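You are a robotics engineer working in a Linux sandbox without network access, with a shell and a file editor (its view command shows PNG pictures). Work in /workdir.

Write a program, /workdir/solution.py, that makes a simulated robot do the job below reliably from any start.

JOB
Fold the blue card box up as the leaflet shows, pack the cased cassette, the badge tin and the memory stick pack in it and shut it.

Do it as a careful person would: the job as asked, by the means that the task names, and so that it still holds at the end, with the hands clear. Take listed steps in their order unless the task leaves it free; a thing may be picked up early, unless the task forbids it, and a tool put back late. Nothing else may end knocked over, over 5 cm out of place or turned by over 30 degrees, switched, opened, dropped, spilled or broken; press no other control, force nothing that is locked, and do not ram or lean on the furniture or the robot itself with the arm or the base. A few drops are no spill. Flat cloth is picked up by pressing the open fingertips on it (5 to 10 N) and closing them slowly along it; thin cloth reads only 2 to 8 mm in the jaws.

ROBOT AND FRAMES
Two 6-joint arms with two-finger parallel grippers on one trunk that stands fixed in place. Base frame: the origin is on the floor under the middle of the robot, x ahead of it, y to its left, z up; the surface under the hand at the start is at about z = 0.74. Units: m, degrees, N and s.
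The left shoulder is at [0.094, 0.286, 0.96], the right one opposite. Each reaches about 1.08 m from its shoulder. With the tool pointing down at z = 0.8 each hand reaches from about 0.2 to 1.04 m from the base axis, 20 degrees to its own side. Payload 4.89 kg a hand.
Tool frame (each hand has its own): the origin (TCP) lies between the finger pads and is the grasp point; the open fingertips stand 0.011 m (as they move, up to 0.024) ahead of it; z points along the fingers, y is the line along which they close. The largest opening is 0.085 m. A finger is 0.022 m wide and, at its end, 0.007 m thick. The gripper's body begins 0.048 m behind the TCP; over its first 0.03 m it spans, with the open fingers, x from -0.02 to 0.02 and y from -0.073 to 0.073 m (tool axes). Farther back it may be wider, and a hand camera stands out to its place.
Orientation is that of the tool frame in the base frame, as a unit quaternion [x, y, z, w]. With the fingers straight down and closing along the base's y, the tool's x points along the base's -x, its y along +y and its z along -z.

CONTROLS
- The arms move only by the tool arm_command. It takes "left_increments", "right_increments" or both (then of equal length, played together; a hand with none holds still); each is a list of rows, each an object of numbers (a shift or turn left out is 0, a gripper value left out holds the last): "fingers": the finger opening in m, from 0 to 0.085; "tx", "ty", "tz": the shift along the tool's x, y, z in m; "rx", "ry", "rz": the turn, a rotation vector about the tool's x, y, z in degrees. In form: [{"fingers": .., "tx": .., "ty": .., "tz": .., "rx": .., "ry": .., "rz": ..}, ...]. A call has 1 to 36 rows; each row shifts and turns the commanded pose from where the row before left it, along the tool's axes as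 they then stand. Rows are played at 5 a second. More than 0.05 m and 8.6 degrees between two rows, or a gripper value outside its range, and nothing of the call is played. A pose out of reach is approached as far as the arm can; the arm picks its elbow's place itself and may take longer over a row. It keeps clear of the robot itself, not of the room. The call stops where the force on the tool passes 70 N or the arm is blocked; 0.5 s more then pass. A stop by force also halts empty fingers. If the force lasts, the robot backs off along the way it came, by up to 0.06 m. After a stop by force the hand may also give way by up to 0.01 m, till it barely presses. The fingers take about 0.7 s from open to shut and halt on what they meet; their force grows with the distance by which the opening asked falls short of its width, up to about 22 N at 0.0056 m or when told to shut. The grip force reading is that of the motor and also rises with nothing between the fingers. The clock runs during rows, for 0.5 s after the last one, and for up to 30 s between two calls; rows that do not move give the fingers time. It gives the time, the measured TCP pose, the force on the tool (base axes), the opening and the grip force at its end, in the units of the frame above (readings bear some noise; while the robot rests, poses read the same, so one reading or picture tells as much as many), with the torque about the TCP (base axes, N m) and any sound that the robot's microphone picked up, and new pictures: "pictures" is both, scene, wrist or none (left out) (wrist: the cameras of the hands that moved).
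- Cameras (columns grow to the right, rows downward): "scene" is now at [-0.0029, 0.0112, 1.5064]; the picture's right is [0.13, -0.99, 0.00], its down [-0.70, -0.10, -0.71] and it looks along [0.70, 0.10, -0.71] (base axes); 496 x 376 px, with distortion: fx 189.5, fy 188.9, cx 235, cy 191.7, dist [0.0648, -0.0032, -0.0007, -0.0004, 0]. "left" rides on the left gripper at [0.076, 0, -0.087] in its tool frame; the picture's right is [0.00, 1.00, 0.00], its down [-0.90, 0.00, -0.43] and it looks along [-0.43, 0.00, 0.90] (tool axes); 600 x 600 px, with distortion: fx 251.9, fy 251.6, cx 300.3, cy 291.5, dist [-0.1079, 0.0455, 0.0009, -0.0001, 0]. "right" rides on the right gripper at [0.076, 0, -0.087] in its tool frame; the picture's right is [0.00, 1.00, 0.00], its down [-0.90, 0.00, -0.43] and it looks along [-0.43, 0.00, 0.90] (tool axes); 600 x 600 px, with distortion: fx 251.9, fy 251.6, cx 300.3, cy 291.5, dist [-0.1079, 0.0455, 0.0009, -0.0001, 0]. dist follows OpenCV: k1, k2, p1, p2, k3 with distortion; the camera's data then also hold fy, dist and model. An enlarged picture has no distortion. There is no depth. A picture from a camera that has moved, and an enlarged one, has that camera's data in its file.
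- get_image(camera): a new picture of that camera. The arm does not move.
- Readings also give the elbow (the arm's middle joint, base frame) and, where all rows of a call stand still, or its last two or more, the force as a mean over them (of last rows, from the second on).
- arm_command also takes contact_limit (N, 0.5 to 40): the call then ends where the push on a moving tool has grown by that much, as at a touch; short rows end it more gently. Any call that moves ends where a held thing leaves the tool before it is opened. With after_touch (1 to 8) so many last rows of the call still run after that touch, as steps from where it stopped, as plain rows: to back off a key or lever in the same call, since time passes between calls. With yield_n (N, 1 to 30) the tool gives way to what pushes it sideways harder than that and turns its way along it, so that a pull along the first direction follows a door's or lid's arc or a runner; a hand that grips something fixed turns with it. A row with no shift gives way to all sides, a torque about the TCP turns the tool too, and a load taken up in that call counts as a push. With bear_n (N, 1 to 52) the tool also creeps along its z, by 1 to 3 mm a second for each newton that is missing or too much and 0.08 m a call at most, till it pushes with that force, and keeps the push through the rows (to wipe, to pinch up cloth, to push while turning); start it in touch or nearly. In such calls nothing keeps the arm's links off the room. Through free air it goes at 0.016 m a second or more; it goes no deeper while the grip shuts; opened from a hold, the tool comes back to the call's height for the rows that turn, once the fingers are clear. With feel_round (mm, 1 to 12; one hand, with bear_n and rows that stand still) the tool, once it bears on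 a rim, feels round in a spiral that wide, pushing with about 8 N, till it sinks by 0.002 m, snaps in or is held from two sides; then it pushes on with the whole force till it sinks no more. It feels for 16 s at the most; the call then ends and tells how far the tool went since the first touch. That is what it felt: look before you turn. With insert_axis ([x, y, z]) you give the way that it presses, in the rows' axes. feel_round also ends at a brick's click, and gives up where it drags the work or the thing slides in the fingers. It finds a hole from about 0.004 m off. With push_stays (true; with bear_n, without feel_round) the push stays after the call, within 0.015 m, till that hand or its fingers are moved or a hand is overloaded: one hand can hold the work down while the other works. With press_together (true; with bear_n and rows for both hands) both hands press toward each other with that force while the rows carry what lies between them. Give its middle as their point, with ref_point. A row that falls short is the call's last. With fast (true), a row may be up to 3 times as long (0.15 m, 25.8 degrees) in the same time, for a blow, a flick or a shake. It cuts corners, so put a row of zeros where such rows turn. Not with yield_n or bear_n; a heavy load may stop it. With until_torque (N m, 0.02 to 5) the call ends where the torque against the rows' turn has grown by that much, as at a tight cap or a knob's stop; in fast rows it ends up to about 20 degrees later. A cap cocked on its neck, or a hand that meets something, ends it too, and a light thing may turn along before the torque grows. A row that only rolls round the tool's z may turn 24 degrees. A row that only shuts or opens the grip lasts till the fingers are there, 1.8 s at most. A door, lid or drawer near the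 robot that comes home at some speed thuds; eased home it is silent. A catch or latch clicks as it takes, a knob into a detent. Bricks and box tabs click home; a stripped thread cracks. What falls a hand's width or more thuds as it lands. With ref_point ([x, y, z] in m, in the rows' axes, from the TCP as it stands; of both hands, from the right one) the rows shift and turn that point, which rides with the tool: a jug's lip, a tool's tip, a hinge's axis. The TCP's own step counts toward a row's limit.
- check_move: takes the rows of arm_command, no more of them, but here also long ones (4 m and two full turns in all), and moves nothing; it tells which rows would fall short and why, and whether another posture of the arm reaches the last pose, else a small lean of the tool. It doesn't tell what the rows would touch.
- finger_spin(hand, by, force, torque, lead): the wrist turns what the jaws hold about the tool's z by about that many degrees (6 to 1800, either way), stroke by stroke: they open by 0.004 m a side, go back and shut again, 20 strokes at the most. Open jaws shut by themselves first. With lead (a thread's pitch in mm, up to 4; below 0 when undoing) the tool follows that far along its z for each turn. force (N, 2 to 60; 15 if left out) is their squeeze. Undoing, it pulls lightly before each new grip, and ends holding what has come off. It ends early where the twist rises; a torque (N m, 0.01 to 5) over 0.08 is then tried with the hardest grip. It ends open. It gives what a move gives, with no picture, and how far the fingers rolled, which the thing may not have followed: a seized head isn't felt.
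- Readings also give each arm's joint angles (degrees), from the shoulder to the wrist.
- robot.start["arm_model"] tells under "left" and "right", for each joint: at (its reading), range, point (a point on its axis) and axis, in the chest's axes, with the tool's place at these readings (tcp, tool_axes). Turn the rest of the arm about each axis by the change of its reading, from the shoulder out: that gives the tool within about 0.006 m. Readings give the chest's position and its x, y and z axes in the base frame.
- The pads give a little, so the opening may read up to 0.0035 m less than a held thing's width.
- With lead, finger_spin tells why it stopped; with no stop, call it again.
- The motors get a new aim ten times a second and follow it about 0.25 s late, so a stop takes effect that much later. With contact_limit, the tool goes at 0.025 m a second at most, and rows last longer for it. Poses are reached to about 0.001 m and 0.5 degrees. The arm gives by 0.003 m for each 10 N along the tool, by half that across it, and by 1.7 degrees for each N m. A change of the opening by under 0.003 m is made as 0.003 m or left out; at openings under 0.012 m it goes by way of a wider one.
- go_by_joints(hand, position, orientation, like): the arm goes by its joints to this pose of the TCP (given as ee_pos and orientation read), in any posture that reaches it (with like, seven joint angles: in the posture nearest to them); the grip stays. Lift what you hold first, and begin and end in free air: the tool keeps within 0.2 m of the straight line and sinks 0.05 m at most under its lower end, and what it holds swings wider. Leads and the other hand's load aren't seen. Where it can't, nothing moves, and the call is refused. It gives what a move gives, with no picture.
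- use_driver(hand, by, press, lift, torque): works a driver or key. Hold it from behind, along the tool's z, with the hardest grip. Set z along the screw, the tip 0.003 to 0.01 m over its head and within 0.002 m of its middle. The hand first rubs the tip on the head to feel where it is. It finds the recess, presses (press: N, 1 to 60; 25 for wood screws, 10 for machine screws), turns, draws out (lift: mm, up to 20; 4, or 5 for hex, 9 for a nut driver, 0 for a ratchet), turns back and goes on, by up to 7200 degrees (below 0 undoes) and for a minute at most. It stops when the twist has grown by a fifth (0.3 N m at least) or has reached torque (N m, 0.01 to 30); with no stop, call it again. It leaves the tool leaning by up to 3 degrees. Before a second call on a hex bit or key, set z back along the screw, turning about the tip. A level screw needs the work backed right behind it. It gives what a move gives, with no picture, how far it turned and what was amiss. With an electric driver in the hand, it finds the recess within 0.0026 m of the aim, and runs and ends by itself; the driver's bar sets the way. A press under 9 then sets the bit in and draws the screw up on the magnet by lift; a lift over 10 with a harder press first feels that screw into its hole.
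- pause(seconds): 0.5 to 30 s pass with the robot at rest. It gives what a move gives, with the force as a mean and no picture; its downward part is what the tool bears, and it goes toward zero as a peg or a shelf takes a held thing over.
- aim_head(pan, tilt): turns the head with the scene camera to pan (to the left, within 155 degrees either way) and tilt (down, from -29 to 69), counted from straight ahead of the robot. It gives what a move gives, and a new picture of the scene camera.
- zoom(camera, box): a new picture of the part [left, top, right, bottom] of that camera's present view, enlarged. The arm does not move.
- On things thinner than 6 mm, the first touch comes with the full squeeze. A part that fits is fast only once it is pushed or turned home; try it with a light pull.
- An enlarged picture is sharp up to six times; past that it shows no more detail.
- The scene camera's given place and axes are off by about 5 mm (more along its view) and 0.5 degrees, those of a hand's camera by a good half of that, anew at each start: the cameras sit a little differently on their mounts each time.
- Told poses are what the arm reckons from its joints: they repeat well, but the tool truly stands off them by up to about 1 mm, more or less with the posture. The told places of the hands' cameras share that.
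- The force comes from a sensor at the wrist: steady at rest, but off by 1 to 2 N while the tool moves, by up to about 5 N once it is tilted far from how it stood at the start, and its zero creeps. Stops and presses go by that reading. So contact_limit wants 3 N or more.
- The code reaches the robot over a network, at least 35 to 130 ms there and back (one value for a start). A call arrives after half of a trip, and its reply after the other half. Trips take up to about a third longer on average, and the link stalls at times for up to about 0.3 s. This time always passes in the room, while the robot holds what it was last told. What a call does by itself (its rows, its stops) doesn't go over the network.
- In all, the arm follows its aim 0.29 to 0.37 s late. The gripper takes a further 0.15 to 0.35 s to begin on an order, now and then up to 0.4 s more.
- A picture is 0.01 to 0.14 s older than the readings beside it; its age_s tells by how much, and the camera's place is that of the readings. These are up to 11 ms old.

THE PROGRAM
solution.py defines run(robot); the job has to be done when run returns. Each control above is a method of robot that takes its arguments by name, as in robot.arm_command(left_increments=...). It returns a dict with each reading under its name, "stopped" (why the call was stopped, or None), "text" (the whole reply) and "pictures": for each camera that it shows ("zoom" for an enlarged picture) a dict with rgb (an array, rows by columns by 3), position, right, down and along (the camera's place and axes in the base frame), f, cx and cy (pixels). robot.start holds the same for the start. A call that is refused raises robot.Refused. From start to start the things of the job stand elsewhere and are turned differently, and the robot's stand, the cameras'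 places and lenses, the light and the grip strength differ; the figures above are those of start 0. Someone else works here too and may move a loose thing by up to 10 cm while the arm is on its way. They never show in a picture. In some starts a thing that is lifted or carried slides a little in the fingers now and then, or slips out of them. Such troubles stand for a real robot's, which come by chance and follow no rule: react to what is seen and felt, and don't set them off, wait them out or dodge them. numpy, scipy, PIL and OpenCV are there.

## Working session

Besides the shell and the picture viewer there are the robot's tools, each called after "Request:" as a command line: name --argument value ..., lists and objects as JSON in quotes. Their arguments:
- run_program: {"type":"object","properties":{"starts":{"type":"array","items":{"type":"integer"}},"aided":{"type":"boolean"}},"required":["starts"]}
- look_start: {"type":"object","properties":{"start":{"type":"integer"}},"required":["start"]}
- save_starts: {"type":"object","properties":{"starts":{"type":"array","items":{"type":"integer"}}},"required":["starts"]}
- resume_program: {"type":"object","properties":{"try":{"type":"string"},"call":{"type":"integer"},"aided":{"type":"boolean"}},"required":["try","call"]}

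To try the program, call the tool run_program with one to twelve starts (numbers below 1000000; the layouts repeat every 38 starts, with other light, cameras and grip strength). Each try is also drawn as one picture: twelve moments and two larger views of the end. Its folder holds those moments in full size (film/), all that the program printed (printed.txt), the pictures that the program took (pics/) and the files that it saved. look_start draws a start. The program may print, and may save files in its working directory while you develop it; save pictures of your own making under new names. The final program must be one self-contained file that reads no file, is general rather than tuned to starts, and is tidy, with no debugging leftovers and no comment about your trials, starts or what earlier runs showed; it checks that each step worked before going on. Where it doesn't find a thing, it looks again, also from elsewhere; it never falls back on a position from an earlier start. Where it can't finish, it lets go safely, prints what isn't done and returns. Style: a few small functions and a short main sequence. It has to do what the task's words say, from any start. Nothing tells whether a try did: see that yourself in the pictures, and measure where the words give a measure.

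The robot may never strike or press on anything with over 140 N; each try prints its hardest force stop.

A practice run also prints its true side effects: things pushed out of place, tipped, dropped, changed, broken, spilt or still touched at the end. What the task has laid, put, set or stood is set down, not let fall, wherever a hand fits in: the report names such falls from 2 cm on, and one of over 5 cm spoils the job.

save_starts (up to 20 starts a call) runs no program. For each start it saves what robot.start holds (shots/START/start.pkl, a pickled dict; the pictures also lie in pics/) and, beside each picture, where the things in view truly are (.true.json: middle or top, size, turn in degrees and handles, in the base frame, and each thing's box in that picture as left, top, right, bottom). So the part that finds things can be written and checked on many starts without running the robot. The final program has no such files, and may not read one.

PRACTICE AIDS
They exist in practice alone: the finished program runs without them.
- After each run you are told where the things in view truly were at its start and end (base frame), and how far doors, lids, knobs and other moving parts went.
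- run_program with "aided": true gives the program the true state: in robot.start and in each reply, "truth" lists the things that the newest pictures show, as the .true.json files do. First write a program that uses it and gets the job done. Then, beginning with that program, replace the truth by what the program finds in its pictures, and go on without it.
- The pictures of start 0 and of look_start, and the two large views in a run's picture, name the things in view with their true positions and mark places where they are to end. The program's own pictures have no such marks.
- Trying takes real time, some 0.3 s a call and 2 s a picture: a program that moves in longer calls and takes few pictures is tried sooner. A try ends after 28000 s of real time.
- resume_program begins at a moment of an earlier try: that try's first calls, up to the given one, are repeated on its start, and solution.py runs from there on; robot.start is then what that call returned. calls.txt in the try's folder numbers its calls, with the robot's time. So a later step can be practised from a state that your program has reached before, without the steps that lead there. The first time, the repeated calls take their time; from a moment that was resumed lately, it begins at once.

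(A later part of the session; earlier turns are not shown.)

Request:
run_program --starts '[43,52,53,55,56,57,7,44]' --aided true

```text
start 43: the program ran to its end; ended at 1143 s after 549 calls; force stops 0; side effects: none; picture: runs/073_start43/film.png
truly, at the start (base frame, m): blue card box middle [0.647, -0.253, 0.742], turned -120.0 degrees; cased cassette middle [0.774, 0.02, 0.775], turned 21.0 degrees; blue card box inside top [0.648, -0.254, 0.744], turned -120.0 degrees; badge tin middle [0.548, 0.044, 0.749], turned -18.0 degrees; memory stick pack middle [0.643, 0.074, 0.748], turned 80.0 degrees; tape echo mix knob middle [0.6, 0.256, 0.778], turned to 135.0 degrees (shut 0.0, open 270.0); cover nut middle [0.654, 0.34, 0.855], turned -90.0 degrees; tape echo repeat knob middle [0.6, 0.298, 0.778], turned to 135.0 degrees (shut 0.0, open 270.0); head cover middle [0.654, 0.34, 0.827], turned -90.0 degrees; tape echo time knob middle [0.6, 0.34, 0.778], turned to 135.0 degrees (shut 0.0, open 270.0); blue card box right side middle [0.587, -0.356, 0.742], turned to 0.0 degrees (shut 90.0, open 0.0); blue card box right front ear middle [0.499, -0.305, 0.742], turned to -0.0 degrees (shut 90.0, open 0.0); blue card box right back ear middle [0.672, -0.406, 0.743], turned to 0.6 degrees (shut 90.0, open 0.0); blue card box front wall middle [0.561, -0.203, 0.742], turned to -0.0 degrees (shut 90.0, open 0.0); blue card box left front ear middle [0.618, -0.099, 0.742], turned to 0.1 degrees (shut 90.0, open 0.0); tape echo middle [0.689, 0.34, 0.8], turned -90.0 degrees
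truly, at the end (base frame, m): blue card box middle [0.57, -0.113, 0.741], turned -95.0 degrees; cased cassette middle [0.575, -0.155, 0.751], turned -4.0 degrees; blue card box inside top [0.572, -0.113, 0.743], turned -95.0 degrees; badge tin middle [0.61, -0.072, 0.752], turned -22.0 degrees; memory stick pack middle [0.546, -0.071, 0.751], turned 86.0 degrees; tape echo mix knob middle [0.6, 0.256, 0.778], turned to 135.0 degrees (shut 0.0, open 270.0); blue card box right side middle [0.562, -0.209, 0.764], turned to 89.5 degrees (shut 90.0, open 0.0); blue card box right lid wing middle [0.565, -0.205, 0.766], turned to 87.6 degrees (shut 90.0, open 0.0); blue card box left side middle [0.579, -0.017, 0.764], turned to 89.8 degrees (shut 90.0, open 0.0); blue card box left lid wing middle [0.581, -0.021, 0.766], turned to 87.6 degrees (shut 90.0, open 0.0); blue card box right back ear middle [0.637, -0.19, 0.764], turned to 90.1 degrees (shut 90.0, open 0.0); tape echo repeat knob middle [0.6, 0.298, 0.778], turned to 135.0 degrees (shut 0.0, open 270.0); head cover middle [0.654, 0.34, 0.827], turned -90.0 degrees; blue card box left back ear middle [0.649, -0.048, 0.764], turned to 90.5 degrees (shut 90.0, open 0.0); blue card box lid middle [0.575, -0.113, 0.784], turned to 91.8 degrees (shut 90.0, open 0.0); tape echo time knob middle [0.6, 0.34, 0.778], turned to 135.0 degrees (shut 0.0, open 270.0)
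truly, parts that move: tape echo mix knob turns from 0 (shut) to 270 (open) degrees: 135 at the start, 135 to 135 on the way, 135 at the end; tape echo repeat knob turns from 0 (shut) to 270 (open) degrees: 135 at the start, 135 to 135 on the way, 135 at the end; tape echo time knob turns from 0 (shut) to 270 (open) degrees: 135 at the start, 135 to 135 on the way, 135 at the end; blue card box right side turns from 90 (shut) to 0 (open) degrees: 0 at the start, 0 to 145.8 on the way, 89.5 at the end; blue card box right front ear turns from 90 (shut) to 0 (open) degrees: -0 at the start, -27.4 to 156.1 on the way, 89.6 at the end; blue card box right back ear turns from 90 (shut) to 0 (open) degrees: 0.6 at the start, -27.4 to 154.7 on the way, 90.1 at the end; blue card box front wall turns from 90 (shut) to 0 (open) degrees: -0 at the start, -0.3 to 90.8 on the way, 89.3 at the end; blue card box left front ear turns from 90 (shut) to 0 (open) degrees: 0.1 at the start, -12.2 to 155.4 on the way, 89.6 at the end

start 52: the program ran to its end; ended at 1285 s after 647 calls; force stops 0; side effects: none; picture: runs/073_start52/film.png
truly, at the start (base frame, m): blue card box middle [0.667, 0.021, 0.742], turned -168.0 degrees; cased cassette middle [0.788, 0.204, 0.775], turned -3.0 degrees; blue card box inside top [0.667, 0.02, 0.743], turned -168.0 degrees; badge tin middle [0.734, 0.283, 0.749], turned 134.0 degrees; memory stick pack middle [0.884, 0.069, 0.748], turned 95.0 degrees; blue card box right back ear middle [0.57, -0.099, 0.741], turned to 0.0 degrees (shut 90.0, open 0.0); cover nut middle [0.704, 0.49, 0.855], turned -90.0 degrees; blue card box right lid wing middle [0.599, -0.193, 0.743], turned to -0.0 degrees (shut 90.0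, open 0.0); blue card box back wall middle [0.687, -0.076, 0.742], turned to 0.1 degrees (shut 90.0, open 0.0); head cover middle [0.704, 0.49, 0.827], turned -90.0 degrees; blue card box lid middle [0.706, -0.168, 0.742], turned to 0.6 degrees (shut 90.0, open 0.0); blue card box right side middle [0.55, -0.003, 0.742], turned to 0.0 degrees (shut 90.0, open 0.0); tape echo mix knob middle [0.65, 0.406, 0.778], turned to 135.0 degrees (shut 0.0, open 270.0); tape echo repeat knob middle [0.65, 0.448, 0.778], turned to 135.0 degrees (shut 0.0, open 270.0); tape echo time knob middle [0.65, 0.49, 0.778], turned to 135.0 degrees (shut 0.0, open 270.0); blue card box lid flap middle [0.724, -0.256, 0.744], turned to 0.0 degrees (shut 90.0, open 0.0)
truly, at the end (base frame, m): blue card box middle [0.573, -0.082, 0.741], turned -93.0 degrees; cased cassette middle [0.578, -0.131, 0.751], turned -3.0 degrees; blue card box inside top [0.575, -0.082, 0.743], turned -93.0 degrees; badge tin middle [0.61, -0.043, 0.752], turned 132.0 degrees; memory stick pack middle [0.548, -0.042, 0.751], turned 87.0 degrees; blue card box right lid wing middle [0.571, -0.175, 0.767], turned to 87.6 degrees (shut 90.0, open 0.0); blue card box right side middle [0.569, -0.179, 0.764], turned to 89.7 degrees (shut 90.0, open 0.0); blue card box left side middle [0.578, 0.014, 0.764], turned to 89.6 degrees (shut 90.0, open 0.0); blue card box left lid wing middle [0.58, 0.01, 0.767], turned to 87.6 degrees (shut 90.0, open 0.0); blue card box right back ear middle [0.643, -0.157, 0.764], turned to 90.1 degrees (shut 90.0, open 0.0); teal t-shirt middle [0.726, -0.406, 0.766], its own corners (two of the hem, then the upper outer ends) [[0.67, -0.428, 0.746], [0.695, -0.384, 0.742], [0.734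, -0.441, 0.741], [0.738, -0.259, 0.749]], the middle of its top edge [0.766, -0.369, 0.742], 20% lying open; blue card box left back ear middle [0.65, -0.015, 0.764], turned to 90.1 degrees (shut 90.0, open 0.0); blue card box lid middle [0.578, -0.082, 0.784], turned to 91.2 degrees (shut 90.0, open 0.0); blue card box wall top middle [0.5, -0.078, 0.787], turned to 88.9 degrees (shut 90.0, open 0.0); blue card box back wall middle [0.65, -0.086, 0.764], turned to 90.5 degrees (shut 90.0, open 0.0); blue card box inner wall middle [0.504, -0.079, 0.765], turned to 90.2 degrees (shut 90.0, open 0.0)
truly, parts that move: blue card box right back ear turns from 90 (shut) to 0 (open) degrees: 0 at the start, -21.1 to 157.4 on the way, 90.1 at the end; blue card box right lid wing turns from 90 (shut) to 0 (open) degrees: -0 at the start, -0 to 107.8 on the way, 87.6 at the end; blue card box back wall turns from 90 (shut) to 0 (open) degrees: 0.1 at the start, -0.9 to 90.5 on the way, 90.5 at the end; blue card box lid turns from 90 (shut) to 0 (open) degrees: 0.6 at the start, -0.5 to 91.2 on the way, 91.2 at the end; blue card box right side turns from 90 (shut) to 0 (open) degrees: 0 at the start, 0 to 143.5 on the way, 89.7 at the end; tape echo mix knob turns from 0 (shut) to 270 (open) degrees: 135 at the start, 135 to 135 on the way, 135 at the end; tape echo repeat knob turns from 0 (shut) to 270 (open) degrees: 135 at the start, 135 to 135 on the way, 135 at the end; tape echo time knob turns from 0 (shut) to 270 (open) degrees: 135 at the start, 135 to 135 on the way, 135 at the end

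start 53: the program ran to its end; ended at 1426 s after 740 calls; force stops 0; side effects: none; picture: runs/073_start53/film.png
truly, at the start (base frame, m): blue card box middle [0.773, -0.111, 0.741], turned 86.0 degrees; cased cassette middle [0.818, 0.088, 0.775], turned 9.0 degrees; blue card box inside top [0.771, -0.111, 0.743], turned 86.0 degrees; badge tin middle [0.777, 0.228, 0.749], turned 110.0 degrees; memory stick pack middle [0.653, 0.109, 0.748], turned -167.0 degrees; cover nut middle [0.704, 0.44, 0.855], turned -90.0 degrees; tape echo mix knob middle [0.65, 0.356, 0.778], turned to 135.0 degrees (shut 0.0, open 270.0); head cover middle [0.704, 0.44, 0.827], turned -90.0 degrees; tape echo repeat knob middle [0.65, 0.398, 0.778], turned to 135.0 degrees (shut 0.0, open 270.0); tape echo time knob middle [0.65, 0.44, 0.778], turned to 135.0 degrees (shut 0.0, open 270.0); tape echo middle [0.739, 0.44, 0.8], turned -90.0 degrees; blue card box left lid wing middle [0.571, -0.207, 0.741], turned to 0.0 degrees (shut 90.0, open 0.0); blue card box lid middle [0.58, -0.099, 0.741], turned to 0.0 degrees (shut 90.0, open 0.0); blue card box left back ear middle [0.667, -0.223, 0.741], turned to 0.0 degrees (shut 90.0, open 0.0); blue card box back wall middle [0.674, -0.105, 0.741], turned to -0.0 degrees (shut 90.0, open 0.0); blue card box lid flap middle [0.491, -0.093, 0.741], turned to 0.0 degrees (shut 90.0, open 0.0)
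truly, at the end (base frame, m): blue card box middle [0.573, -0.113, 0.741], turned -94.0 degrees; cased cassette middle [0.577, -0.156, 0.751], turned -4.0 degrees; blue card box inside top [0.574, -0.113, 0.743], turned -94.0 degrees; badge tin middle [0.611, -0.075, 0.752], turned 106.0 degrees; memory stick pack middle [0.548, -0.072, 0.751], turned 87.0 degrees; blue card box right lid wing middle [0.569, -0.206, 0.767], turned to 87.6 degrees (shut 90.0, open 0.0); blue card box right side middle [0.566, -0.209, 0.764], turned to 89.8 degrees (shut 90.0, open 0.0); blue card box left side middle [0.579, -0.016, 0.764], turned to 89.3 degrees (shut 90.0, open 0.0); blue card box left lid wing middle [0.581, -0.021, 0.767], turned to 87.5 degrees (shut 90.0, open 0.0); blue card box right back ear middle [0.641, -0.189, 0.764], turned to 90.0 degrees (shut 90.0, open 0.0); blue card box left back ear middle [0.65, -0.046, 0.764], turned to 90.0 degrees (shut 90.0, open 0.0); teal t-shirt middle [0.725, -0.458, 0.766], its own corners (two of the hem, then the upper outer ends) [[0.67, -0.481, 0.746], [0.695, -0.434, 0.742], [0.734, -0.492, 0.741], [0.723, -0.312, 0.747]], the middle of its top edge [0.764, -0.42, 0.742], 20% lying open; blue card box lid middle [0.577, -0.113, 0.784], turned to 91.1 degrees (shut 90.0, open 0.0); blue card box wall top middle [0.499, -0.108, 0.787], turned to 88.8 degrees (shut 90.0, open 0.0); blue card box back wall middle [0.649, -0.118, 0.764], turned to 90.5 degrees (shut 90.0, open 0.0); blue card box front wall middle [0.496, -0.108, 0.764], turned to 89.3 degrees (shut 90.0, open 0.0)
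truly, parts that move: tape echo mix knob turns from 0 (shut) to 270 (open) degrees: 135 at the start, 135 to 135 on the way, 135 at the end; tape echo repeat knob turns from 0 (shut) to 270 (open) degrees: 135 at the start, 135 to 135 on the way, 135 at the end; tape echo time knob turns from 0 (shut) to 270 (open) degrees: 135 at the start, 135 to 135 on the way, 135 at the end; blue card box left lid wing turns from 90 (shut) to 0 (open) degrees: 0 at the start, 0 to 107.6 on the way, 87.5 at the end; blue card box lid turns from 90 (shut) to 0 (open) degrees: 0 at the start, -0.4 to 91.1 on the way, 91.1 at the end; blue card box left back ear turns from 90 (shut) to 0 (open) degrees: 0 at the start, -17.5 to 155.1 on the way, 90 at the end; blue card box back wall turns from 90 (shut) to 0 (open) degrees: -0 at the start, -0.7 to 90.5 on the way, 90.5 at the end; blue card box lid flap turns from 90 (shut) to 0 (open) degrees: 0 at the start, 0 to 138.7 on the way, 89.2 at the end

start 55: the program ran to its end; ended at 1066 s after 483 calls; force stops 0; side effects: none; picture: runs/073_start55/film.png
truly, at the start (base frame, m): blue card box middle [0.678, -0.099, 0.741], turned -88.0 degrees; cased cassette middle [0.809, 0.136, 0.775], turned 17.0 degrees; blue card box inside top [0.68, -0.099, 0.743], turned -88.0 degrees; badge tin middle [0.535, 0.109, 0.749], turned 157.0 degrees; memory stick pack middle [0.674, 0.143, 0.748], turned -160.0 degrees; tape echo mix knob middle [0.65, 0.356, 0.778], turned to 135.0 degrees (shut 0.0, open 270.0); cover nut middle [0.704, 0.44, 0.855], turned -90.0 degrees; tape echo repeat knob middle [0.65, 0.398, 0.778], turned to 135.0 degrees (shut 0.0, open 270.0); head cover middle [0.704, 0.44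, 0.827], turned -90.0 degrees; tape echo time knob middle [0.65, 0.44, 0.778], turned to 135.0 degrees (shut 0.0, open 270.0); blue card box inner wall middle [0.527, -0.103, 0.741], turned to 0.0 degrees (shut 90.0, open 0.0); blue card box wall top middle [0.553, -0.103, 0.741], turned to -0.0 degrees (shut 90.0, open 0.0); blue card box front wall middle [0.579, -0.102, 0.741], turned to -0.0 degrees (shut 90.0, open 0.0); blue card box right front ear middle [0.579, -0.221, 0.741], turned to -0.0 degrees (shut 90.0, open 0.0); tape echo middle [0.739, 0.44, 0.8], turned -90.0 degrees; blue card box left front ear middle [0.573, 0.017, 0.741], turned to -0.0 degrees (shut 90.0, open 0.0)
truly, at the end (base frame, m): blue card box middle [0.572, -0.11, 0.741], turned -94.0 degrees; cased cassette middle [0.577, -0.153, 0.751], turned -4.0 degrees; blue card box inside top [0.574, -0.111, 0.743], turned -94.0 degrees; badge tin middle [0.61, -0.072, 0.752], turned 153.0 degrees; memory stick pack middle [0.548, -0.07, 0.751], turned 87.0 degrees; blue card box right side middle [0.566, -0.207, 0.764], turned to 89.5 degrees (shut 90.0, open 0.0); blue card box right lid wing middle [0.569, -0.203, 0.767], turned to 87.6 degrees (shut 90.0, open 0.0); blue card box left side middle [0.579, -0.014, 0.764], turned to 89.8 degrees (shut 90.0, open 0.0); blue card box left lid wing middle [0.581, -0.018, 0.767], turned to 87.6 degrees (shut 90.0, open 0.0); blue card box right back ear middle [0.641, -0.186, 0.764], turned to 90.2 degrees (shut 90.0, open 0.0); blue card box left back ear middle [0.649, -0.044, 0.764], turned to 91.4 degrees (shut 90.0, open 0.0); teal t-shirt middle [0.725, -0.458, 0.766], its own corners (two of the hem, then the upper outer ends) [[0.67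, -0.481, 0.746], [0.695, -0.434, 0.742], [0.734, -0.492, 0.741], [0.723, -0.312, 0.747]], the middle of its top edge [0.764, -0.42, 0.742], 20% lying open; blue card box lid middle [0.577, -0.111, 0.784], turned to 91.6 degrees (shut 90.0, open 0.0); blue card box wall top middle [0.499, -0.106, 0.787], turned to 88.8 degrees (shut 90.0, open 0.0); blue card box back wall middle [0.649, -0.115, 0.764], turned to 90.5 degrees (shut 90.0, open 0.0); tape echo mix knob middle [0.65, 0.356, 0.778], turned to 135.0 degrees (shut 0.0, open 270.0)
truly, parts that move: tape echo mix knob turns from 0 (shut) to 270 (open) degrees: 135 at the start, 135 to 135 on the way, 135 at the end; tape echo repeat knob turns from 0 (shut) to 270 (open) degrees: 135 at the start, 135 to 135 on the way, 135 at the end; tape echo time knob turns from 0 (shut) to 270 (open) degrees: 135 at the start, 135 to 135 on the way, 135 at the end; blue card box inner wall turns from 90 (shut) to 0 (open) degrees: 0 at the start, -0.1 to 148.1 on the way, 90.3 at the end; blue card box wall top turns from 90 (shut) to 0 (open) degrees: -0 at the start, -0 to 91 on the way, 88.8 at the end; blue card box front wall turns from 90 (shut) to 0 (open) degrees: -0 at the start, -0.3 to 90.7 on the way, 89.3 at the end; blue card box right front ear turns from 90 (shut) to 0 (open) degrees: -0 at the start, -24.2 to 155.8 on the way, 89.6 at the end; blue card box left front ear turns from 90 (shut) to 0 (open) degrees: -0 at the start, -20 to 155.4 on the way, 89.6 at the end

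start 56: the program ran to its end; ended at 1123 s after 534 calls; force stops 0; side effects: none; picture: runs/073_start56/film.png
truly, at the start (base frame, m): blue card box middle [0.658, -0.175, 0.741], turned -136.0 degrees; cased cassette middle [0.824, 0.019, 0.775], turned -26.0 degrees; blue card box inside top [0.659, -0.176, 0.743], turned -136.0 degrees; badge tin middle [0.558, 0.135, 0.749], turned 97.0 degrees; memory stick pack middle [0.653, 0.087, 0.748], turned 83.0 degrees; cover nut middle [0.704, 0.34, 0.855], turned -90.0 degrees; tape echo mix knob middle [0.65, 0.256, 0.778], turned to 135.0 degrees (shut 0.0, open 270.0); blue card box right lid wing middle [0.717, -0.391, 0.741], turned to 0.0 degrees (shut 90.0, open 0.0); tape echo repeat knob middle [0.65, 0.298, 0.778], turned to 135.0 degrees (shut 0.0, open 270.0); head cover middle [0.704, 0.34, 0.827], turned -90.0 degrees; blue card box right back ear middle [0.642, -0.328, 0.741], turned to 0.0 degrees (shut 90.0, open 0.0); teal t-shirt middle [0.725, -0.558, 0.766], its own corners (two of the hem, then the upper outer ends) [[0.67, -0.581, 0.746], [0.695, -0.534, 0.742], [0.734, -0.592, 0.741], [0.722, -0.412, 0.75]], the middle of its top edge [0.764, -0.52, 0.742], 20% lying open; tape echo time knob middle [0.65, 0.34, 0.778], turned to 135.0 degrees (shut 0.0, open 270.0); blue card box lid middle [0.793, -0.313, 0.741], turned to 0.0 degrees (shut 90.0, open 0.0); blue card box right side middle [0.573, -0.258, 0.741], turned to 0.0 degrees (shut 90.0, open 0.0); blue card box back wall middle [0.727, -0.246, 0.741], turned to -0.0 degrees (shut 90.0, open 0.0)
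truly, at the end (base frame, m): blue card box middle [0.574, -0.111, 0.741], turned -93.0 degrees; cased cassette middle [0.574, -0.156, 0.751], turned -3.0 degrees; blue card box inside top [0.576, -0.112, 0.743], turned -93.0 degrees; badge tin middle [0.612, -0.072, 0.752], turned 94.0 degrees; memory stick pack middle [0.549, -0.07, 0.751], turned 87.0 degrees; blue card box right lid wing middle [0.571, -0.204, 0.767], turned to 87.6 degrees (shut 90.0, open 0.0); blue card box right side middle [0.568, -0.208, 0.764], turned to 89.6 degrees (shut 90.0, open 0.0); blue card box left side middle [0.579, -0.015, 0.764], turned to 89.3 degrees (shut 90.0, open 0.0); blue card box left lid wing middle [0.581, -0.019, 0.767], turned to 87.5 degrees (shut 90.0, open 0.0); tape echo mix knob middle [0.65, 0.256, 0.778], turned to 135.0 degrees (shut 0.0, open 270.0); blue card box right back ear middle [0.643, -0.187, 0.764], turned to 90.1 degrees (shut 90.0, open 0.0); tape echo repeat knob middle [0.65, 0.298, 0.778], turned to 135.0 degrees (shut 0.0, open 270.0); blue card box left back ear middle [0.651, -0.044, 0.764], turned to 91.0 degrees (shut 90.0, open 0.0); cover nut middle [0.704, 0.34, 0.855], turned -90.0 degrees; blue card box lid middle [0.578, -0.112, 0.785], turned to 91.0 degrees (shut 90.0, open 0.0); head cover middle [0.704, 0.34, 0.827], turned -90.0 degrees
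truly, parts that move: tape echo mix knob turns from 0 (shut) to 270 (open) degrees: 135 at the start, 135 to 135 on the way, 135 at the end; blue card box right lid wing turns from 90 (shut) to 0 (open) degrees: 0 at the start, 0 to 107 on the way, 87.6 at the end; tape echo repeat knob turns from 0 (shut) to 270 (open) degrees: 135 at the start, 135 to 135 on the way, 135 at the end; blue card box right back ear turns from 90 (shut) to 0 (open) degrees: 0 at the start, -21 to 153.6 on the way, 90.1 at the end; tape echo time knob turns from 0 (shut) to 270 (open) degrees: 135 at the start, 135 to 135 on the way, 135 at the end; blue card box lid turns from 90 (shut) to 0 (open) degrees: 0 at the start, -0.6 to 91 on the way, 91 at the end; blue card box right side turns from 90 (shut) to 0 (open) degrees: 0 at the start, 0 to 143.5 on the way, 89.6 at the end; blue card box back wall turns from 90 (shut) to 0 (open) degrees: -0 at the start, -0.7 to 90.5 on the way, 90.5 at the end

start 57: the program ran to its end; ended at 999 s after 460 calls; force stops 0; side effects: none; picture: runs/073_start57/film.png
truly, at the start (base frame, m): blue card box middle [0.649, -0.126, 0.741], turned -99.0 degrees; cased cassette middle [0.718, 0.051, 0.775], turned -29.0 degrees; blue card box inside top [0.651, -0.126, 0.743], turned -99.0 degrees; badge tin middle [0.619, 0.238, 0.749], turned -119.0 degrees; memory stick pack middle [0.79, 0.157, 0.748], turned 25.0 degrees; cover nut middle [0.704, 0.44, 0.855], turned -90.0 degrees; head cover middle [0.704, 0.44, 0.827], turned -90.0 degrees; tape echo mix knob middle [0.65, 0.356, 0.778], turned to 135.0 degrees (shut 0.0, open 270.0); tape echo repeat knob middle [0.65, 0.398, 0.778], turned to 135.0 degrees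 (shut 0.0, open 270.0); tape echo middle [0.739, 0.44, 0.8], turned -90.0 degrees; tape echo time knob middle [0.65, 0.44, 0.778], turned to 135.0 degrees (shut 0.0, open 270.0); blue card box right front ear middle [0.531, -0.228, 0.741], turned to -0.0 degrees (shut 90.0, open 0.0); blue card box right side middle [0.631, -0.244, 0.741], turned to 0.0 degrees (shut 90.0, open 0.0); blue card box front wall middle [0.551, -0.111, 0.741], turned to -0.0 degrees (shut 90.0, open 0.0); blue card box wall top middle [0.526, -0.107, 0.741], turned to -0.0 degrees (shut 90.0, open 0.0); blue card box inner wall middle [0.5, -0.103, 0.741], turned to 0.0 degrees (shut 90.0, open 0.0)
truly, at the end (base frame, m): blue card box middle [0.573, -0.104, 0.741], turned -93.0 degrees; cased cassette middle [0.577, -0.145, 0.751], turned -2.0 degrees; blue card box inside top [0.574, -0.104, 0.743], turned -93.0 degrees; badge tin middle [0.609, -0.066, 0.752], turned -121.0 degrees; memory stick pack middle [0.546, -0.064, 0.751], turned -93.0 degrees; blue card box left lid wing middle [0.579, -0.012, 0.768], turned to 87.6 degrees (shut 90.0, open 0.0); blue card box left side middle [0.577, -0.008, 0.764], turned to 89.7 degrees (shut 90.0, open 0.0); blue card box right lid wing middle [0.57, -0.197, 0.768], turned to 87.6 degrees (shut 90.0, open 0.0); blue card box right side middle [0.568, -0.201, 0.764], turned to 89.8 degrees (shut 90.0, open 0.0); blue card box right back ear middle [0.642, -0.179, 0.764], turned to 90.1 degrees (shut 90.0, open 0.0); blue card box left back ear middle [0.649, -0.037, 0.764], turned to 90.5 degrees (shut 90.0, open 0.0); teal t-shirt middle [0.725, -0.458, 0.766], its own corners (two of the hem, then the upper outer ends) [[0.67, -0.481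, 0.746], [0.695, -0.434, 0.742], [0.734, -0.492, 0.741], [0.723, -0.312, 0.747]], the middle of its top edge [0.764, -0.42, 0.742], 20% lying open; blue card box lid middle [0.577, -0.105, 0.785], turned to 90.7 degrees (shut 90.0, open 0.0); blue card box wall top middle [0.499, -0.101, 0.787], turned to 88.7 degrees (shut 90.0, open 0.0); blue card box lid flap middle [0.506, -0.101, 0.765], turned to 89.6 degrees (shut 90.0, open 0.0); blue card box inner wall middle [0.503, -0.101, 0.765], turned to 90.4 degrees (shut 90.0, open 0.0)
truly, parts that move: tape echo mix knob turns from 0 (shut) to 270 (open) degrees: 135 at the start, 135 to 135 on the way, 135 at the end; tape echo repeat knob turns from 0 (shut) to 270 (open) degrees: 135 at the start, 135 to 135 on the way, 135 at the end; tape echo time knob turns from 0 (shut) to 270 (open) degrees: 135 at the start, 135 to 135 on the way, 135 at the end; blue card box right front ear turns from 90 (shut) to 0 (open) degrees: -0 at the start, -20.9 to 155.5 on the way, 89.6 at the end; blue card box right side turns from 90 (shut) to 0 (open) degrees: 0 at the start, 0 to 143.5 on the way, 89.8 at the end; blue card box front wall turns from 90 (shut) to 0 (open) degrees: -0 at the start, -0.3 to 90.7 on the way, 89.3 at the end; blue card box wall top turns from 90 (shut) to 0 (open) degrees: -0 at the start, -0 to 91 on the way, 88.7 at the end; blue card box inner wall turns from 90 (shut) to 0 (open) degrees: 0 at the start, -0.1 to 151.4 on the way, 90.4 at the end

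start 7: the program ran to its end; ended at 1084 s after 511 calls; force stops 0; side effects: none; picture: runs/073_start7/film.png
truly, at the start (base frame, m): blue card box middle [0.645, -0.038, 0.741], turned -100.0 degrees; cased cassette middle [0.741, 0.147, 0.775], turned -31.0 degrees; blue card box inside top [0.647, -0.038, 0.743], turned -100.0 degrees; badge tin middle [0.629, 0.196, 0.749], turned -29.0 degrees; memory stick pack middle [0.87, 0.133, 0.748], turned 127.0 degrees; cover nut middle [0.754, 0.39, 0.855], turned -90.0 degrees; head cover middle [0.754, 0.39, 0.827], turned -90.0 degrees; tape echo repeat knob middle [0.7, 0.348, 0.778], turned to 135.0 degrees (shut 0.0, open 270.0); tape echo time knob middle [0.7, 0.39, 0.778], turned to 135.0 degrees (shut 0.0, open 270.0); tape echo mix knob middle [0.7, 0.306, 0.778], turned to 135.0 degrees (shut 0.0, open 270.0); tape echo middle [0.789, 0.39, 0.8], turned -90.0 degrees; blue card box right front ear middle [0.525, -0.138, 0.741], turned to -0.0 degrees (shut 90.0, open 0.0); blue card box right side middle [0.625, -0.155, 0.741], turned to 0.0 degrees (shut 90.0, open 0.0); cracked pinch roller middle [0.69, 0.58, 0.747], turned -90.0 degrees; blue card box front wall middle [0.547, -0.021, 0.741], turned to -0.0 degrees (shut 90.0, open 0.0); blue card box wall top middle [0.522, -0.017, 0.741], turned to -0.0 degrees (shut 90.0, open 0.0)
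truly, at the end (base frame, m): blue card box middle [0.614, -0.107, 0.741], turned -95.0 degrees; cased cassette middle [0.618, -0.149, 0.751], turned -4.0 degrees; blue card box inside top [0.616, -0.107, 0.743], turned -95.0 degrees; badge tin middle [0.652, -0.07, 0.752], turned -34.0 degrees; memory stick pack middle [0.589, -0.066, 0.751], turned 85.0 degrees; blue card box right lid wing middle [0.608, -0.2, 0.767], turned to 87.6 degrees (shut 90.0, open 0.0); blue card box right side middle [0.605, -0.204, 0.764], turned to 89.4 degrees (shut 90.0, open 0.0); blue card box left side middle [0.623, -0.011, 0.764], turned to 89.4 degrees (shut 90.0, open 0.0); blue card box left lid wing middle [0.625, -0.015, 0.767], turned to 87.5 degrees (shut 90.0, open 0.0); blue card box right back ear middle [0.68, -0.185, 0.764], turned to 91.0 degrees (shut 90.0, open 0.0); blue card box left back ear middle [0.693, -0.043, 0.764], turned to 92.3 degrees (shut 90.0, open 0.0); tape echo mix knob middle [0.7, 0.306, 0.778], turned to 135.0 degrees (shut 0.0, open 270.0); blue card box lid middle [0.619, -0.108, 0.784], turned to 91.3 degrees (shut 90.0, open 0.0); blue card box wall top middle [0.541, -0.1, 0.787], turned to 87.6 degrees (shut 90.0, open 0.0); tape echo repeat knob middle [0.7, 0.348, 0.778], turned to 135.0 degrees (shut 0.0, open 270.0); blue card box back wall middle [0.69, -0.114, 0.764], turned to 90.6 degrees (shut 90.0, open 0.0)
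truly, parts that move: tape echo repeat knob turns from 0 (shut) to 270 (open) degrees: 135 at the start, 135 to 135 on the way, 135 at the end; tape echo time knob turns from 0 (shut) to 270 (open) degrees: 135 at the start, 135 to 135 on the way, 135 at the end; tape echo mix knob turns from 0 (shut) to 270 (open) degrees: 135 at the start, 135 to 135 on the way, 135 at the end; blue card box right front ear turns from 90 (shut) to 0 (open) degrees: -0 at the start, -19.5 to 154.1 on the way, 89.6 at the end; blue card box right side turns from 90 (shut) to 0 (open) degrees: 0 at the start, 0 to 143 on the way, 89.4 at the end; blue card box front wall turns from 90 (shut) to 0 (open) degrees: -0 at the start, -0.3 to 90.7 on the way, 89.3 at the end; blue card box wall top turns from 90 (shut) to 0 (open) degrees: -0 at the start, -0 to 89.7 on the way, 87.6 at the end; blue card box left front ear turns from 90 (shut) to 0 (open) degrees: -0 at the start, -18 to 158.4 on the way, 89.6 at the end

start 44: the program ran to its end; ended at 1027 s after 472 calls; force stops 0; side effects: none; picture: runs/073_start44/film.png
truly, at the start (base frame, m): blue card box middle [0.566, -0.097, 0.741], turned -94.0 degrees; cased cassette middle [0.633, 0.112, 0.775], turned -23.0 degrees; blue card box inside top [0.568, -0.097, 0.743], turned -94.0 degrees; badge tin middle [0.519, 0.117, 0.749], turned 96.0 degrees; memory stick pack middle [0.685, 0.232, 0.748], turned -49.0 degrees; cover nut middle [0.654, 0.44, 0.855], turned -90.0 degrees; tape echo mix knob middle [0.6, 0.356, 0.778], turned to 135.0 degrees (shut 0.0, open 270.0); head cover middle [0.654, 0.44, 0.827], turned -90.0 degrees; tape echo repeat knob middle [0.6, 0.398, 0.778], turned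 to 135.0 degrees (shut 0.0, open 270.0); blue card box right back ear middle [0.656, -0.223, 0.741], turned to 0.0 degrees (shut 90.0, open 0.0); tape echo time knob middle [0.6, 0.44, 0.778], turned to 135.0 degrees (shut 0.0, open 270.0); blue card box right side middle [0.558, -0.216, 0.741], turned to 0.0 degrees (shut 90.0, open 0.0); blue card box back wall middle [0.665, -0.104, 0.741], turned to -0.0 degrees (shut 90.0, open 0.0); tape echo middle [0.689, 0.44, 0.8], turned -90.0 degrees; blue card box right lid wing middle [0.754, -0.22, 0.741], turned to 0.0 degrees (shut 90.0, open 0.0); blue card box right front ear middle [0.456, -0.208, 0.741], turned to -0.0 degrees (shut 90.0, open 0.0)
truly, at the end (base frame, m): blue card box middle [0.565, -0.113, 0.741], turned -95.0 degrees; cased cassette middle [0.569, -0.155, 0.751], turned -6.0 degrees; blue card box inside top [0.567, -0.113, 0.743], turned -95.0 degrees; badge tin middle [0.606, -0.075, 0.752], turned 91.0 degrees; memory stick pack middle [0.54, -0.071, 0.751], turned -95.0 degrees; blue card box right lid wing middle [0.559, -0.205, 0.768], turned to 87.6 degrees (shut 90.0, open 0.0); blue card box right side middle [0.557, -0.209, 0.764], turned to 89.5 degrees (shut 90.0, open 0.0); blue card box left side middle [0.574, -0.016, 0.764], turned to 89.2 degrees (shut 90.0, open 0.0); blue card box left lid wing middle [0.575, -0.021, 0.768], turned to 87.5 degrees (shut 90.0, open 0.0); teal t-shirt middle [0.675, -0.458, 0.766], its own corners (two of the hem, then the upper outer ends) [[0.62, -0.481, 0.746], [0.645, -0.434, 0.742], [0.684, -0.492, 0.741], [0.673, -0.312, 0.747]], the middle of its top edge [0.714, -0.42, 0.742], 20% lying open; blue card box right back ear middle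 [0.632, -0.19, 0.764], turned to 90.0 degrees (shut 90.0, open 0.0); blue card box left back ear middle [0.644, -0.048, 0.764], turned to 90.0 degrees (shut 90.0, open 0.0); blue card box lid middle [0.57, -0.113, 0.785], turned to 90.8 degrees (shut 90.0, open 0.0); blue card box wall top middle [0.492, -0.106, 0.787], turned to 87.2 degrees (shut 90.0, open 0.0); tape echo mix knob middle [0.6, 0.356, 0.778], turned to 135.0 degrees (shut 0.0, open 270.0); blue card box back wall middle [0.641, -0.119, 0.764], turned to 90.5 degrees (shut 90.0, open 0.0)
truly, parts that move: tape echo mix knob turns from 0 (shut) to 270 (open) degrees: 135 at the start, 135 to 135 on the way, 135 at the end; tape echo repeat knob turns from 0 (shut) to 270 (open) degrees: 135 at the start, 135 to 135 on the way, 135 at the end; blue card box right back ear turns from 90 (shut) to 0 (open) degrees: 0 at the start, -24.4 to 155.4 on the way, 90 at the end; tape echo time knob turns from 0 (shut) to 270 (open) degrees: 135 at the start, 135 to 135 on the way, 135 at the end; blue card box right side turns from 90 (shut) to 0 (open) degrees: 0 at the start, 0 to 144.8 on the way, 89.5 at the end; blue card box back wall turns from 90 (shut) to 0 (open) degrees: -0 at the start, -0.3 to 90.5 on the way, 90.5 at the end; blue card box right lid wing turns from 90 (shut) to 0 (open) degrees: 0 at the start, 0 to 108.9 on the way, 87.6 at the end; blue card box right front ear turns from 90 (shut) to 0 (open) degrees: -0 at the start, -24.5 to 152.4 on the way, 89.6 at the end
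```

```bash
cd /workdir; ls runs | tail -9; for d in runs/073_*; do echo "### $d: $(tail -1 $d/log.txt)"; grep -E "FAILED|NOTE|pick False|thud|None T" $d/log.txt | cut -c1-150 | head -8; done
```

```text
072_start47
073_start43
073_start44
073_start52
073_start53
073_start55
073_start56
073_start57
073_start7
### runs/073_start43: 549 done t=1142
464 pick False w69.2
469 above badge None T (array([561., 317., 749.]), -17.0, 0) [489.5 247.5 738.7]
473 above badge None T (array([561., 317., 749.]), -17.0, 0) [794.  252.  738.7]
475 above badge None T (array([561., 317., 749.]), -17.0, 0) [794.  252.  738.7]
477 above badge None T (array([561., 317., 749.]), -17.0, 0) [677.  258.  738.7]
479 above badge None T (array([561., 317., 749.]), -17.0, 0) [677.  258.  738.7]
### runs/073_start44: 472 done t=1027
### runs/073_start52: 647 done t=1285
### runs/073_start53: 740 done t=1426
### runs/073_start55: 483 done t=1066
412 pick False w85.1
### runs/073_start56: 534 done t=1123
### runs/073_start57: 460 done t=999
### runs/073_start7: 511 done t=1084
```

```bash
cd /workdir; sed -n '/== pack_things/,$p' runs/073_start43/log.txt | cut -c1-170 | head -50; grep -n "==" runs/073_start52/log.txt | tr '\n' ' '; sed -n '/== bring_blank/,/== fold_sides/p' runs/073_start52/log.txt | cut -c1-120
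```

```text
442 == pack_things t=907
444 above cased 0.73 (109, 17, 70) [490.2 341.2] 0 T (array([490., 340., 775.]), 0.0, 90) 
448 pick True w17.2
456 look 0.67 571.6,-103.7,-89.7 T(573,-104,-90,0)
458 above cased 0.86 (109, 70, 17) [ 580.2 -144.8] 2 T (array([ 580., -146.,  751.]), 1.0, 0) 
460 above badge 0.91 (51, 51, 18) [489.5 247.5] 0 T (array([490., 248., 749.]), -18.0, 0) 
464 pick False w69.2
467 look 0.66 571.6,-103.8,-89.7 T(573,-104,-90,0)
469 above badge None T (array([561., 317., 749.]), -17.0, 0) [489.5 247.5 738.7]
473 above badge None T (array([561., 317., 749.]), -17.0, 0) [794.  252.  738.7]
475 above badge None T (array([561., 317., 749.]), -17.0, 0) [794.  252.  738.7]
477 above badge None T (array([561., 317., 749.]), -17.0, 0) [677.  258.  738.7]
479 above badge None T (array([561., 317., 749.]), -17.0, 0) [677.  258.  738.7]
481 above badge 0.74 (51, 51, 18) [559.2 316.5] 0 T (array([561., 317., 749.]), -17.0, 0) 
485 pick True w50.8
492 look 0.65 571.6,-103.9,-89.7 T(573,-104,-90,0)
494 above badge 0.83 (51, 51, 18) [606.2 -59.6] 0 T (array([608., -61., 752.]), -17.0, 0) 
496 above memor 0.88 (78, 34, 17) [486.5 156.8] 0 T (array([488., 156., 748.]), 180.0, 0) 
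500 pick True w33.6
507 look 0.65 571.6,-103.9,-89.7 T(573,-104,-90,0)
509 above memor 0.84 (78, 34, 17) [547.1 -63. ] -90 T (array([547., -64., 751.]), 90.0, 0) 
511 above cased 0.83 (109, 70, 17) [ 581.  -144.8] 1 T (array([ 580., -146.,  751.]), 1.0, 0) 
513 above badge 0.81 (51, 51, 18) [606.2 -59.6] 0 T (array([608., -61., 752.]), -17.0, 0) 
515 above memor 0.85 (78, 34, 17) [547.1 -63. ] -90 T (array([547., -64., 751.]), 90.0, 0) 
515 == shut_lid t=1046
517 look 0.65 571.7,-103.8,-89.7 T(573,-104,-90,0) bw=39
534   STOP stopped in row 4 (left hand): the held thing left the tool; the commanded pose is now the 
549 look 0.85 569.9,-112.0,-94.7 T(570,-113,-95,0) bw=92 lid=86
549 done t=1142
1:0 == survey t=0 6:23 == make_room t=42 19:77 == bring_blank t=158 59:261 == fold_sides t=424 63:311 == fold_ears t=540 68:366 == crease_inner_wall t=674 72:400 == fold_front t=754 79:458 == fold_back t=868 81:476 == fold_lid_flaps t=912 87:551 == pack_things t=1061 107:613 == shut_lid t=1189 77 == bring_blank t=158
79 look 0.78 666.4,20.9,-168.3 T(667,21,-168,0)
83   STOP stopped in row 3 (left hand): the held thing left the tool; the commanded pose is now the 
85   STOP stopped in row 3 (right hand): the held thing left the tool; the commanded pose is now the
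90 look 0.80 654.0,43.7,-154.9 T(655,44,-155,0)
95   STOP stopped in row 3 (right hand): the held thing left the tool; the commanded pose is now the
100 look 0.80 651.3,46.5,-145.4 T(652,46,-145,0)
109 look 0.83 646.8,38.1,-136.1 T(647,38,-136,0)
112   STOP stopped in row 6 (left hand): the held thing left the tool; the commanded pose is now the 
114   STOP stopped in row 3 (left hand): the held thing left the tool; the commanded pose is now the 
120 look 0.85 643.1,24.7,-126.8 T(644,25,-127,0)
124   STOP stopped in row 3 (left hand): the held thing left the tool; the commanded pose is now the 
129 look 0.86 625.6,-12.7,-124.8 T(626,-13,-125,0)
138 look 0.89 620.0,-21.5,-115.4 T(621,-21,-116,0)
141   STOP stopped in row 5 (left hand): the held thing left the tool; the commanded pose is now the 
143   STOP stopped in row 3 (left hand): the held thing left the tool; the commanded pose is now the 
149 look 0.89 619.1,-34.4,-106.2 T(619,-34,-106,0)
153   STOP stopped in row 3 (left hand): the held thing left the tool; the commanded pose is now the 
159 look 0.89 618.7,-47.0,-102.9 T(619,-47,-103,0)
163   STOP stopped in row 3 (left hand): the held thing left the tool; the commanded pose is now the 
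169 look 0.89 618.8,-48.3,-102.3 T(619,-48,-102,0)
173   STOP stopped in row 3 (left hand): the held thing left the tool; the commanded pose is now the 
179 look 0.90 617.5,-51.9,-101.2 T(618,-52,-101,0)
183   STOP stopped in row 3 (left hand): the held thing left the tool; the commanded pose is now the 
189 look 0.90 616.6,-55.3,-100.2 T(617,-55,-100,0)
193   STOP stopped in row 3 (left hand): the held thing left the tool; the commanded pose is now the 
199 look 0.90 615.2,-54.8,-100.0 T(616,-54,-100,0)
203   STOP stopped in row 3 (left hand): the held thing left the tool; the commanded pose is now the 
209 look 0.89 614.7,-57.2,-99.3 T(615,-57,-99,0)
213   STOP stopped in row 3 (left hand): the held thing left the tool; the commanded pose is now the 
219 look 0.90 614.6,-57.9,-99.1 T(615,-58,-99,0)
223   STOP stopped in row 3 (left hand): the held thing left the tool; the commanded pose is now the 
229 look 0.89 614.3,-59.2,-98.7 T(615,-59,-99,0)
233   STOP stopped in row 3 (left hand): the held thing left the tool; the commanded pose is now the 
239 look 0.89 613.2,-61.9,-98.0 T(614,-62,-98,0)
242   STOP stopped in row 2 (left hand): the held thing left the tool; the commanded pose is now the 
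244   STOP stopped in row 3 (left hand): the held thing left the tool; the commanded pose is now the 
250 look 0.90 611.8,-63.3,-97.4 T(612,-63,-98,0)
252 look 0.89 611.7,-63.5,-97.4 T(612,-63,-98,0)
261 calibrated 611.2,-63.2,-97.4 T(612,-63,-98,0) [ 3.6 -5.6 -1.8 -2.6  2.5  1.1] [-1.6  0.9 -3.8 -2.  -1.  -1. ] z 739.
261 == fold_sides t=424
```

View /workdir/runs/073_start43/film.png

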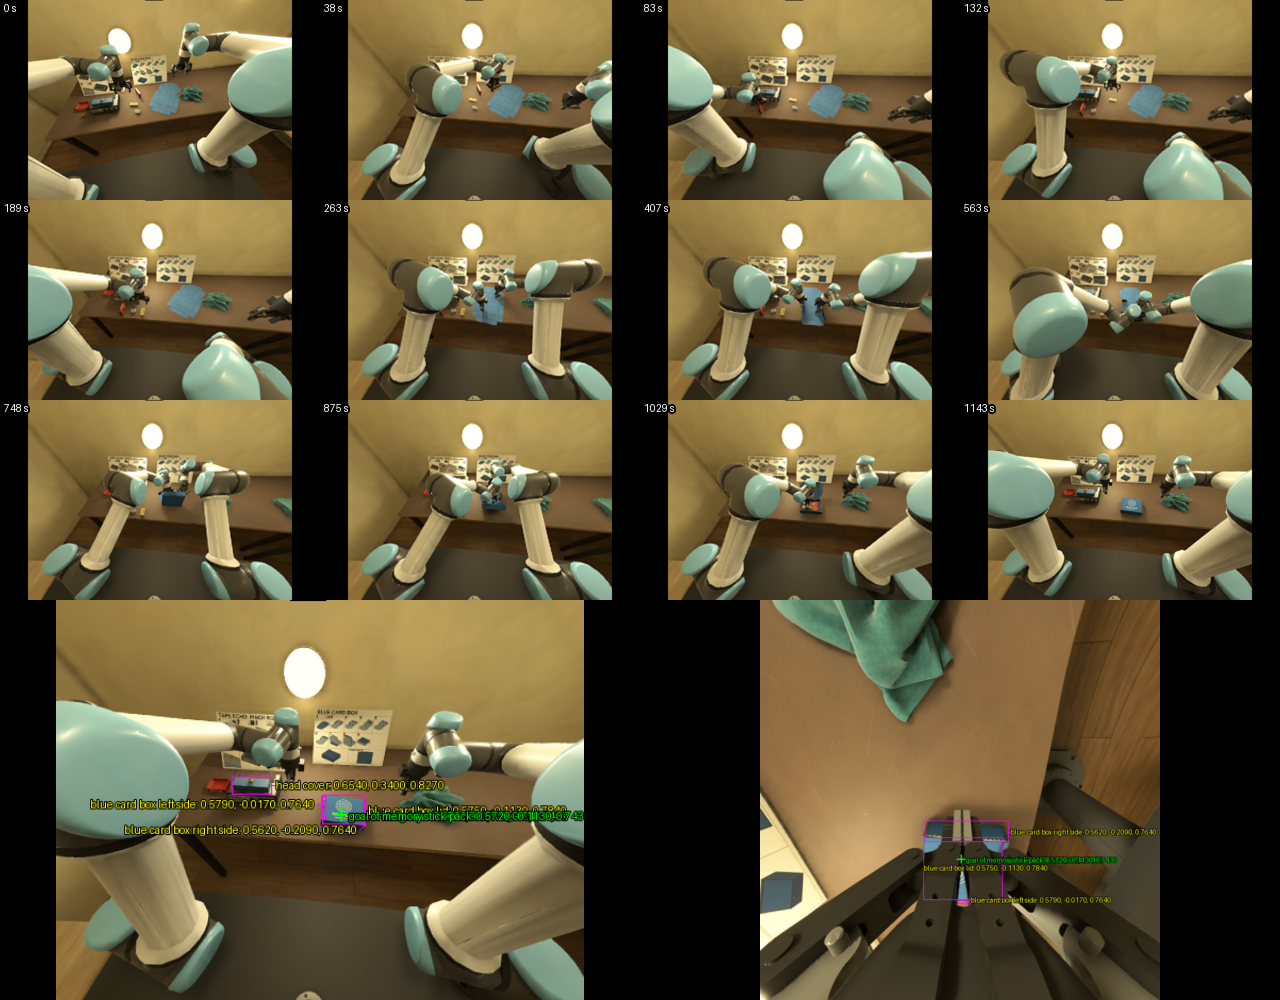

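```bash
cd /workdir; for d in runs/073_* runs/048_start{2,54} runs/045_start{0,11,12} runs/047_start4; do echo "$(basename $d): $(sed -n '/== bring_blank/,/== fold_sides/p' $d/log.txt | grep -E '^[0-9]+ look' | awk '{split($4,a,","); printf "%.0f,%.0f,%.0f ", a[1],a[2],a[3]}')"; done; grep -E "^(16[0-9]|17[0-9]) (drag|move)" runs/073_start52/full.txt | cut -c1-150;  grep -E "^[0-9]+ drag" runs/073_start53/full.txt | sed -n 10,18p | cut -c1-150
```

```text
073_start43: 646,-253,-120 608,-160,-122 579,-89,-123 570,-84,-110 568,-86,-103 565,-89,-99 564,-92,-98 562,-96,-97 562,-96,-97 
073_start44: 566,-96,-94 566,-96,-94 
073_start52: 666,21,-168 654,44,-155 651,46,-145 647,38,-136 643,25,-127 626,-13,-125 620,-22,-115 619,-34,-106 619,-47,-103 619,-48,-102 618,-52,-101 617,-55,-100 615,-55,-100 615,-57,-99 615,-58,-99 614,-59,-99 613,-62,-98 612,-63,-97 612,-64,-97 
073_start53: 773,-111,-273 748,-62,-270 748,-50,-256 744,-30,-241 740,-15,-230 734,-3,-218 724,8,-208 713,14,-198 700,20,-187 694,11,-177 686,14,-168 678,14,-159 671,15,-150 664,10,-142 654,-1,-134 631,-40,-131 627,-44,-121 624,-57,-111 626,-65,-107 625,-68,-106 623,-73,-104 622,-76,-104 620,-79,-102 619,-82,-102 618,-86,-100 615,-89,-99 615,-90,-98 614,-93,-98 614,-93,-98 
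073_start55: 677,-100,-88 632,-114,-87 615,-117,-87 615,-117,-87 
073_start56: 658,-175,-135 636,-82,-136 624,-83,-127 616,-93,-117 612,-99,-107 610,-103,-100 608,-108,-96 608,-108,-96 
073_start57: 649,-126,-99 621,-108,-99 612,-111,-94 612,-111,-94 
073_start7: 644,-38,-100 654,-99,-97 654,-100,-97 
048_start2: 
048_start54: 614,-127,-109 579,-99,-108 566,-105,-100 561,-105,-95 561,-104,-95 
045_start0: 757,-56,-121 701,-26,-120 678,-27,-107 674,-32,-105 673,-35,-104 673,-35,-104 672,-38,-103 671,-36,-103 670,-39,-102 670,-41,-102 669,-42,-101 669,-42,-101 669,-42,-101 668,-43,-101 667,-46,-100 667,-48,-99 666,-50,-99 666,-51,-98 665,-51,-98 665,-52,-98 665,-52,-98 
045_start11: 607,-147,-259 662,-110,-259 672,-86,-244 671,-73,-230 665,-63,-217 662,-53,-207 655,-47,-197 645,-41,-186 638,-46,-177 632,-47,-169 627,-46,-160 618,-46,-151 613,-46,-143 606,-48,-135 593,-57,-126 583,-64,-117 576,-72,-108 572,-77,-104 566,-85,-100 566,-86,-100 566,-88,-99 566,-88,-99 564,-91,-98 562,-96,-97 562,-96,-97 
045_start12: 719,-168,-226 720,-75,-223 714,-59,-211 706,-52,-200 694,-46,-189 688,-47,-181 684,-48,-172 681,-46,-163 672,-48,-154 662,-50,-146 652,-54,-136 643,-59,-128 634,-66,-121 625,-77,-112 620,-83,-105 616,-89,-100 612,-96,-97 612,-96,-97 
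047_start4: 
160 drag:887 L[-49,-36,15]F[0,0,0]w40 R[45,165,13]F[1,-1,0]w40 
161 drag:888 L[-49,-36,5]F[-1,-2,12]w41 R[45,166,5]F[-1,-3,13]w41 
162 drag:890 L[10,-54,5]F[-8,0,12]w41 R[46,166,5]F[4,-2,14]w41 
170 drag:887 L[-50,-32,13]F[1,-1,0]w40 R[45,165,15]F[1,-1,-0]w40 
171 drag:888 L[-50,-32,5]F[-0,-3,15]w41 R[45,165,5]F[1,-3,8]w41 
172 drag:890 L[6,-50,5]F[-8,1,13]w42 R[46,166,5]F[4,-0,8]w41 
122 drag:887 L[49,-34,14]F[2,-0,-0]w40 R[-45,164,13]F[-0,-0,-1]w40 
123 drag:888 L[49,-34,5]F[2,2,11]w40 R[-45,164,5]F[0,3,13]w41 
124 drag:890 L[117,32,5]F[-2,-5,9]w41 R[-82,127,4]F[2,7,15]w42 
133 drag:887 L[50,-34,15]F[1,-1,-0]w40 R[-45,164,13]F[-1,-0,0]w40 
134 drag:888 L[49,-34,5]F[1,2,12]w41 R[-46,164,5]F[1,3,15]w41 
135 drag:890 L[120,35,5]F[-1,-6,10]w41 R[-82,131,5]F[1,9,15]w42 
144 drag:887 L[50,-36,14]F[2,-1,0]w40 R[-45,165,14]F[-0,1,0]w40 
145 drag:888 L[50,-36,5]F[4,0,13]w41 R[-45,165,5]F[2,2,12]w41 
146 drag:890 L[122,34,4]F[-0,-8,10]w42 R[-77,133,5]F[-0,7,12]w41 
```

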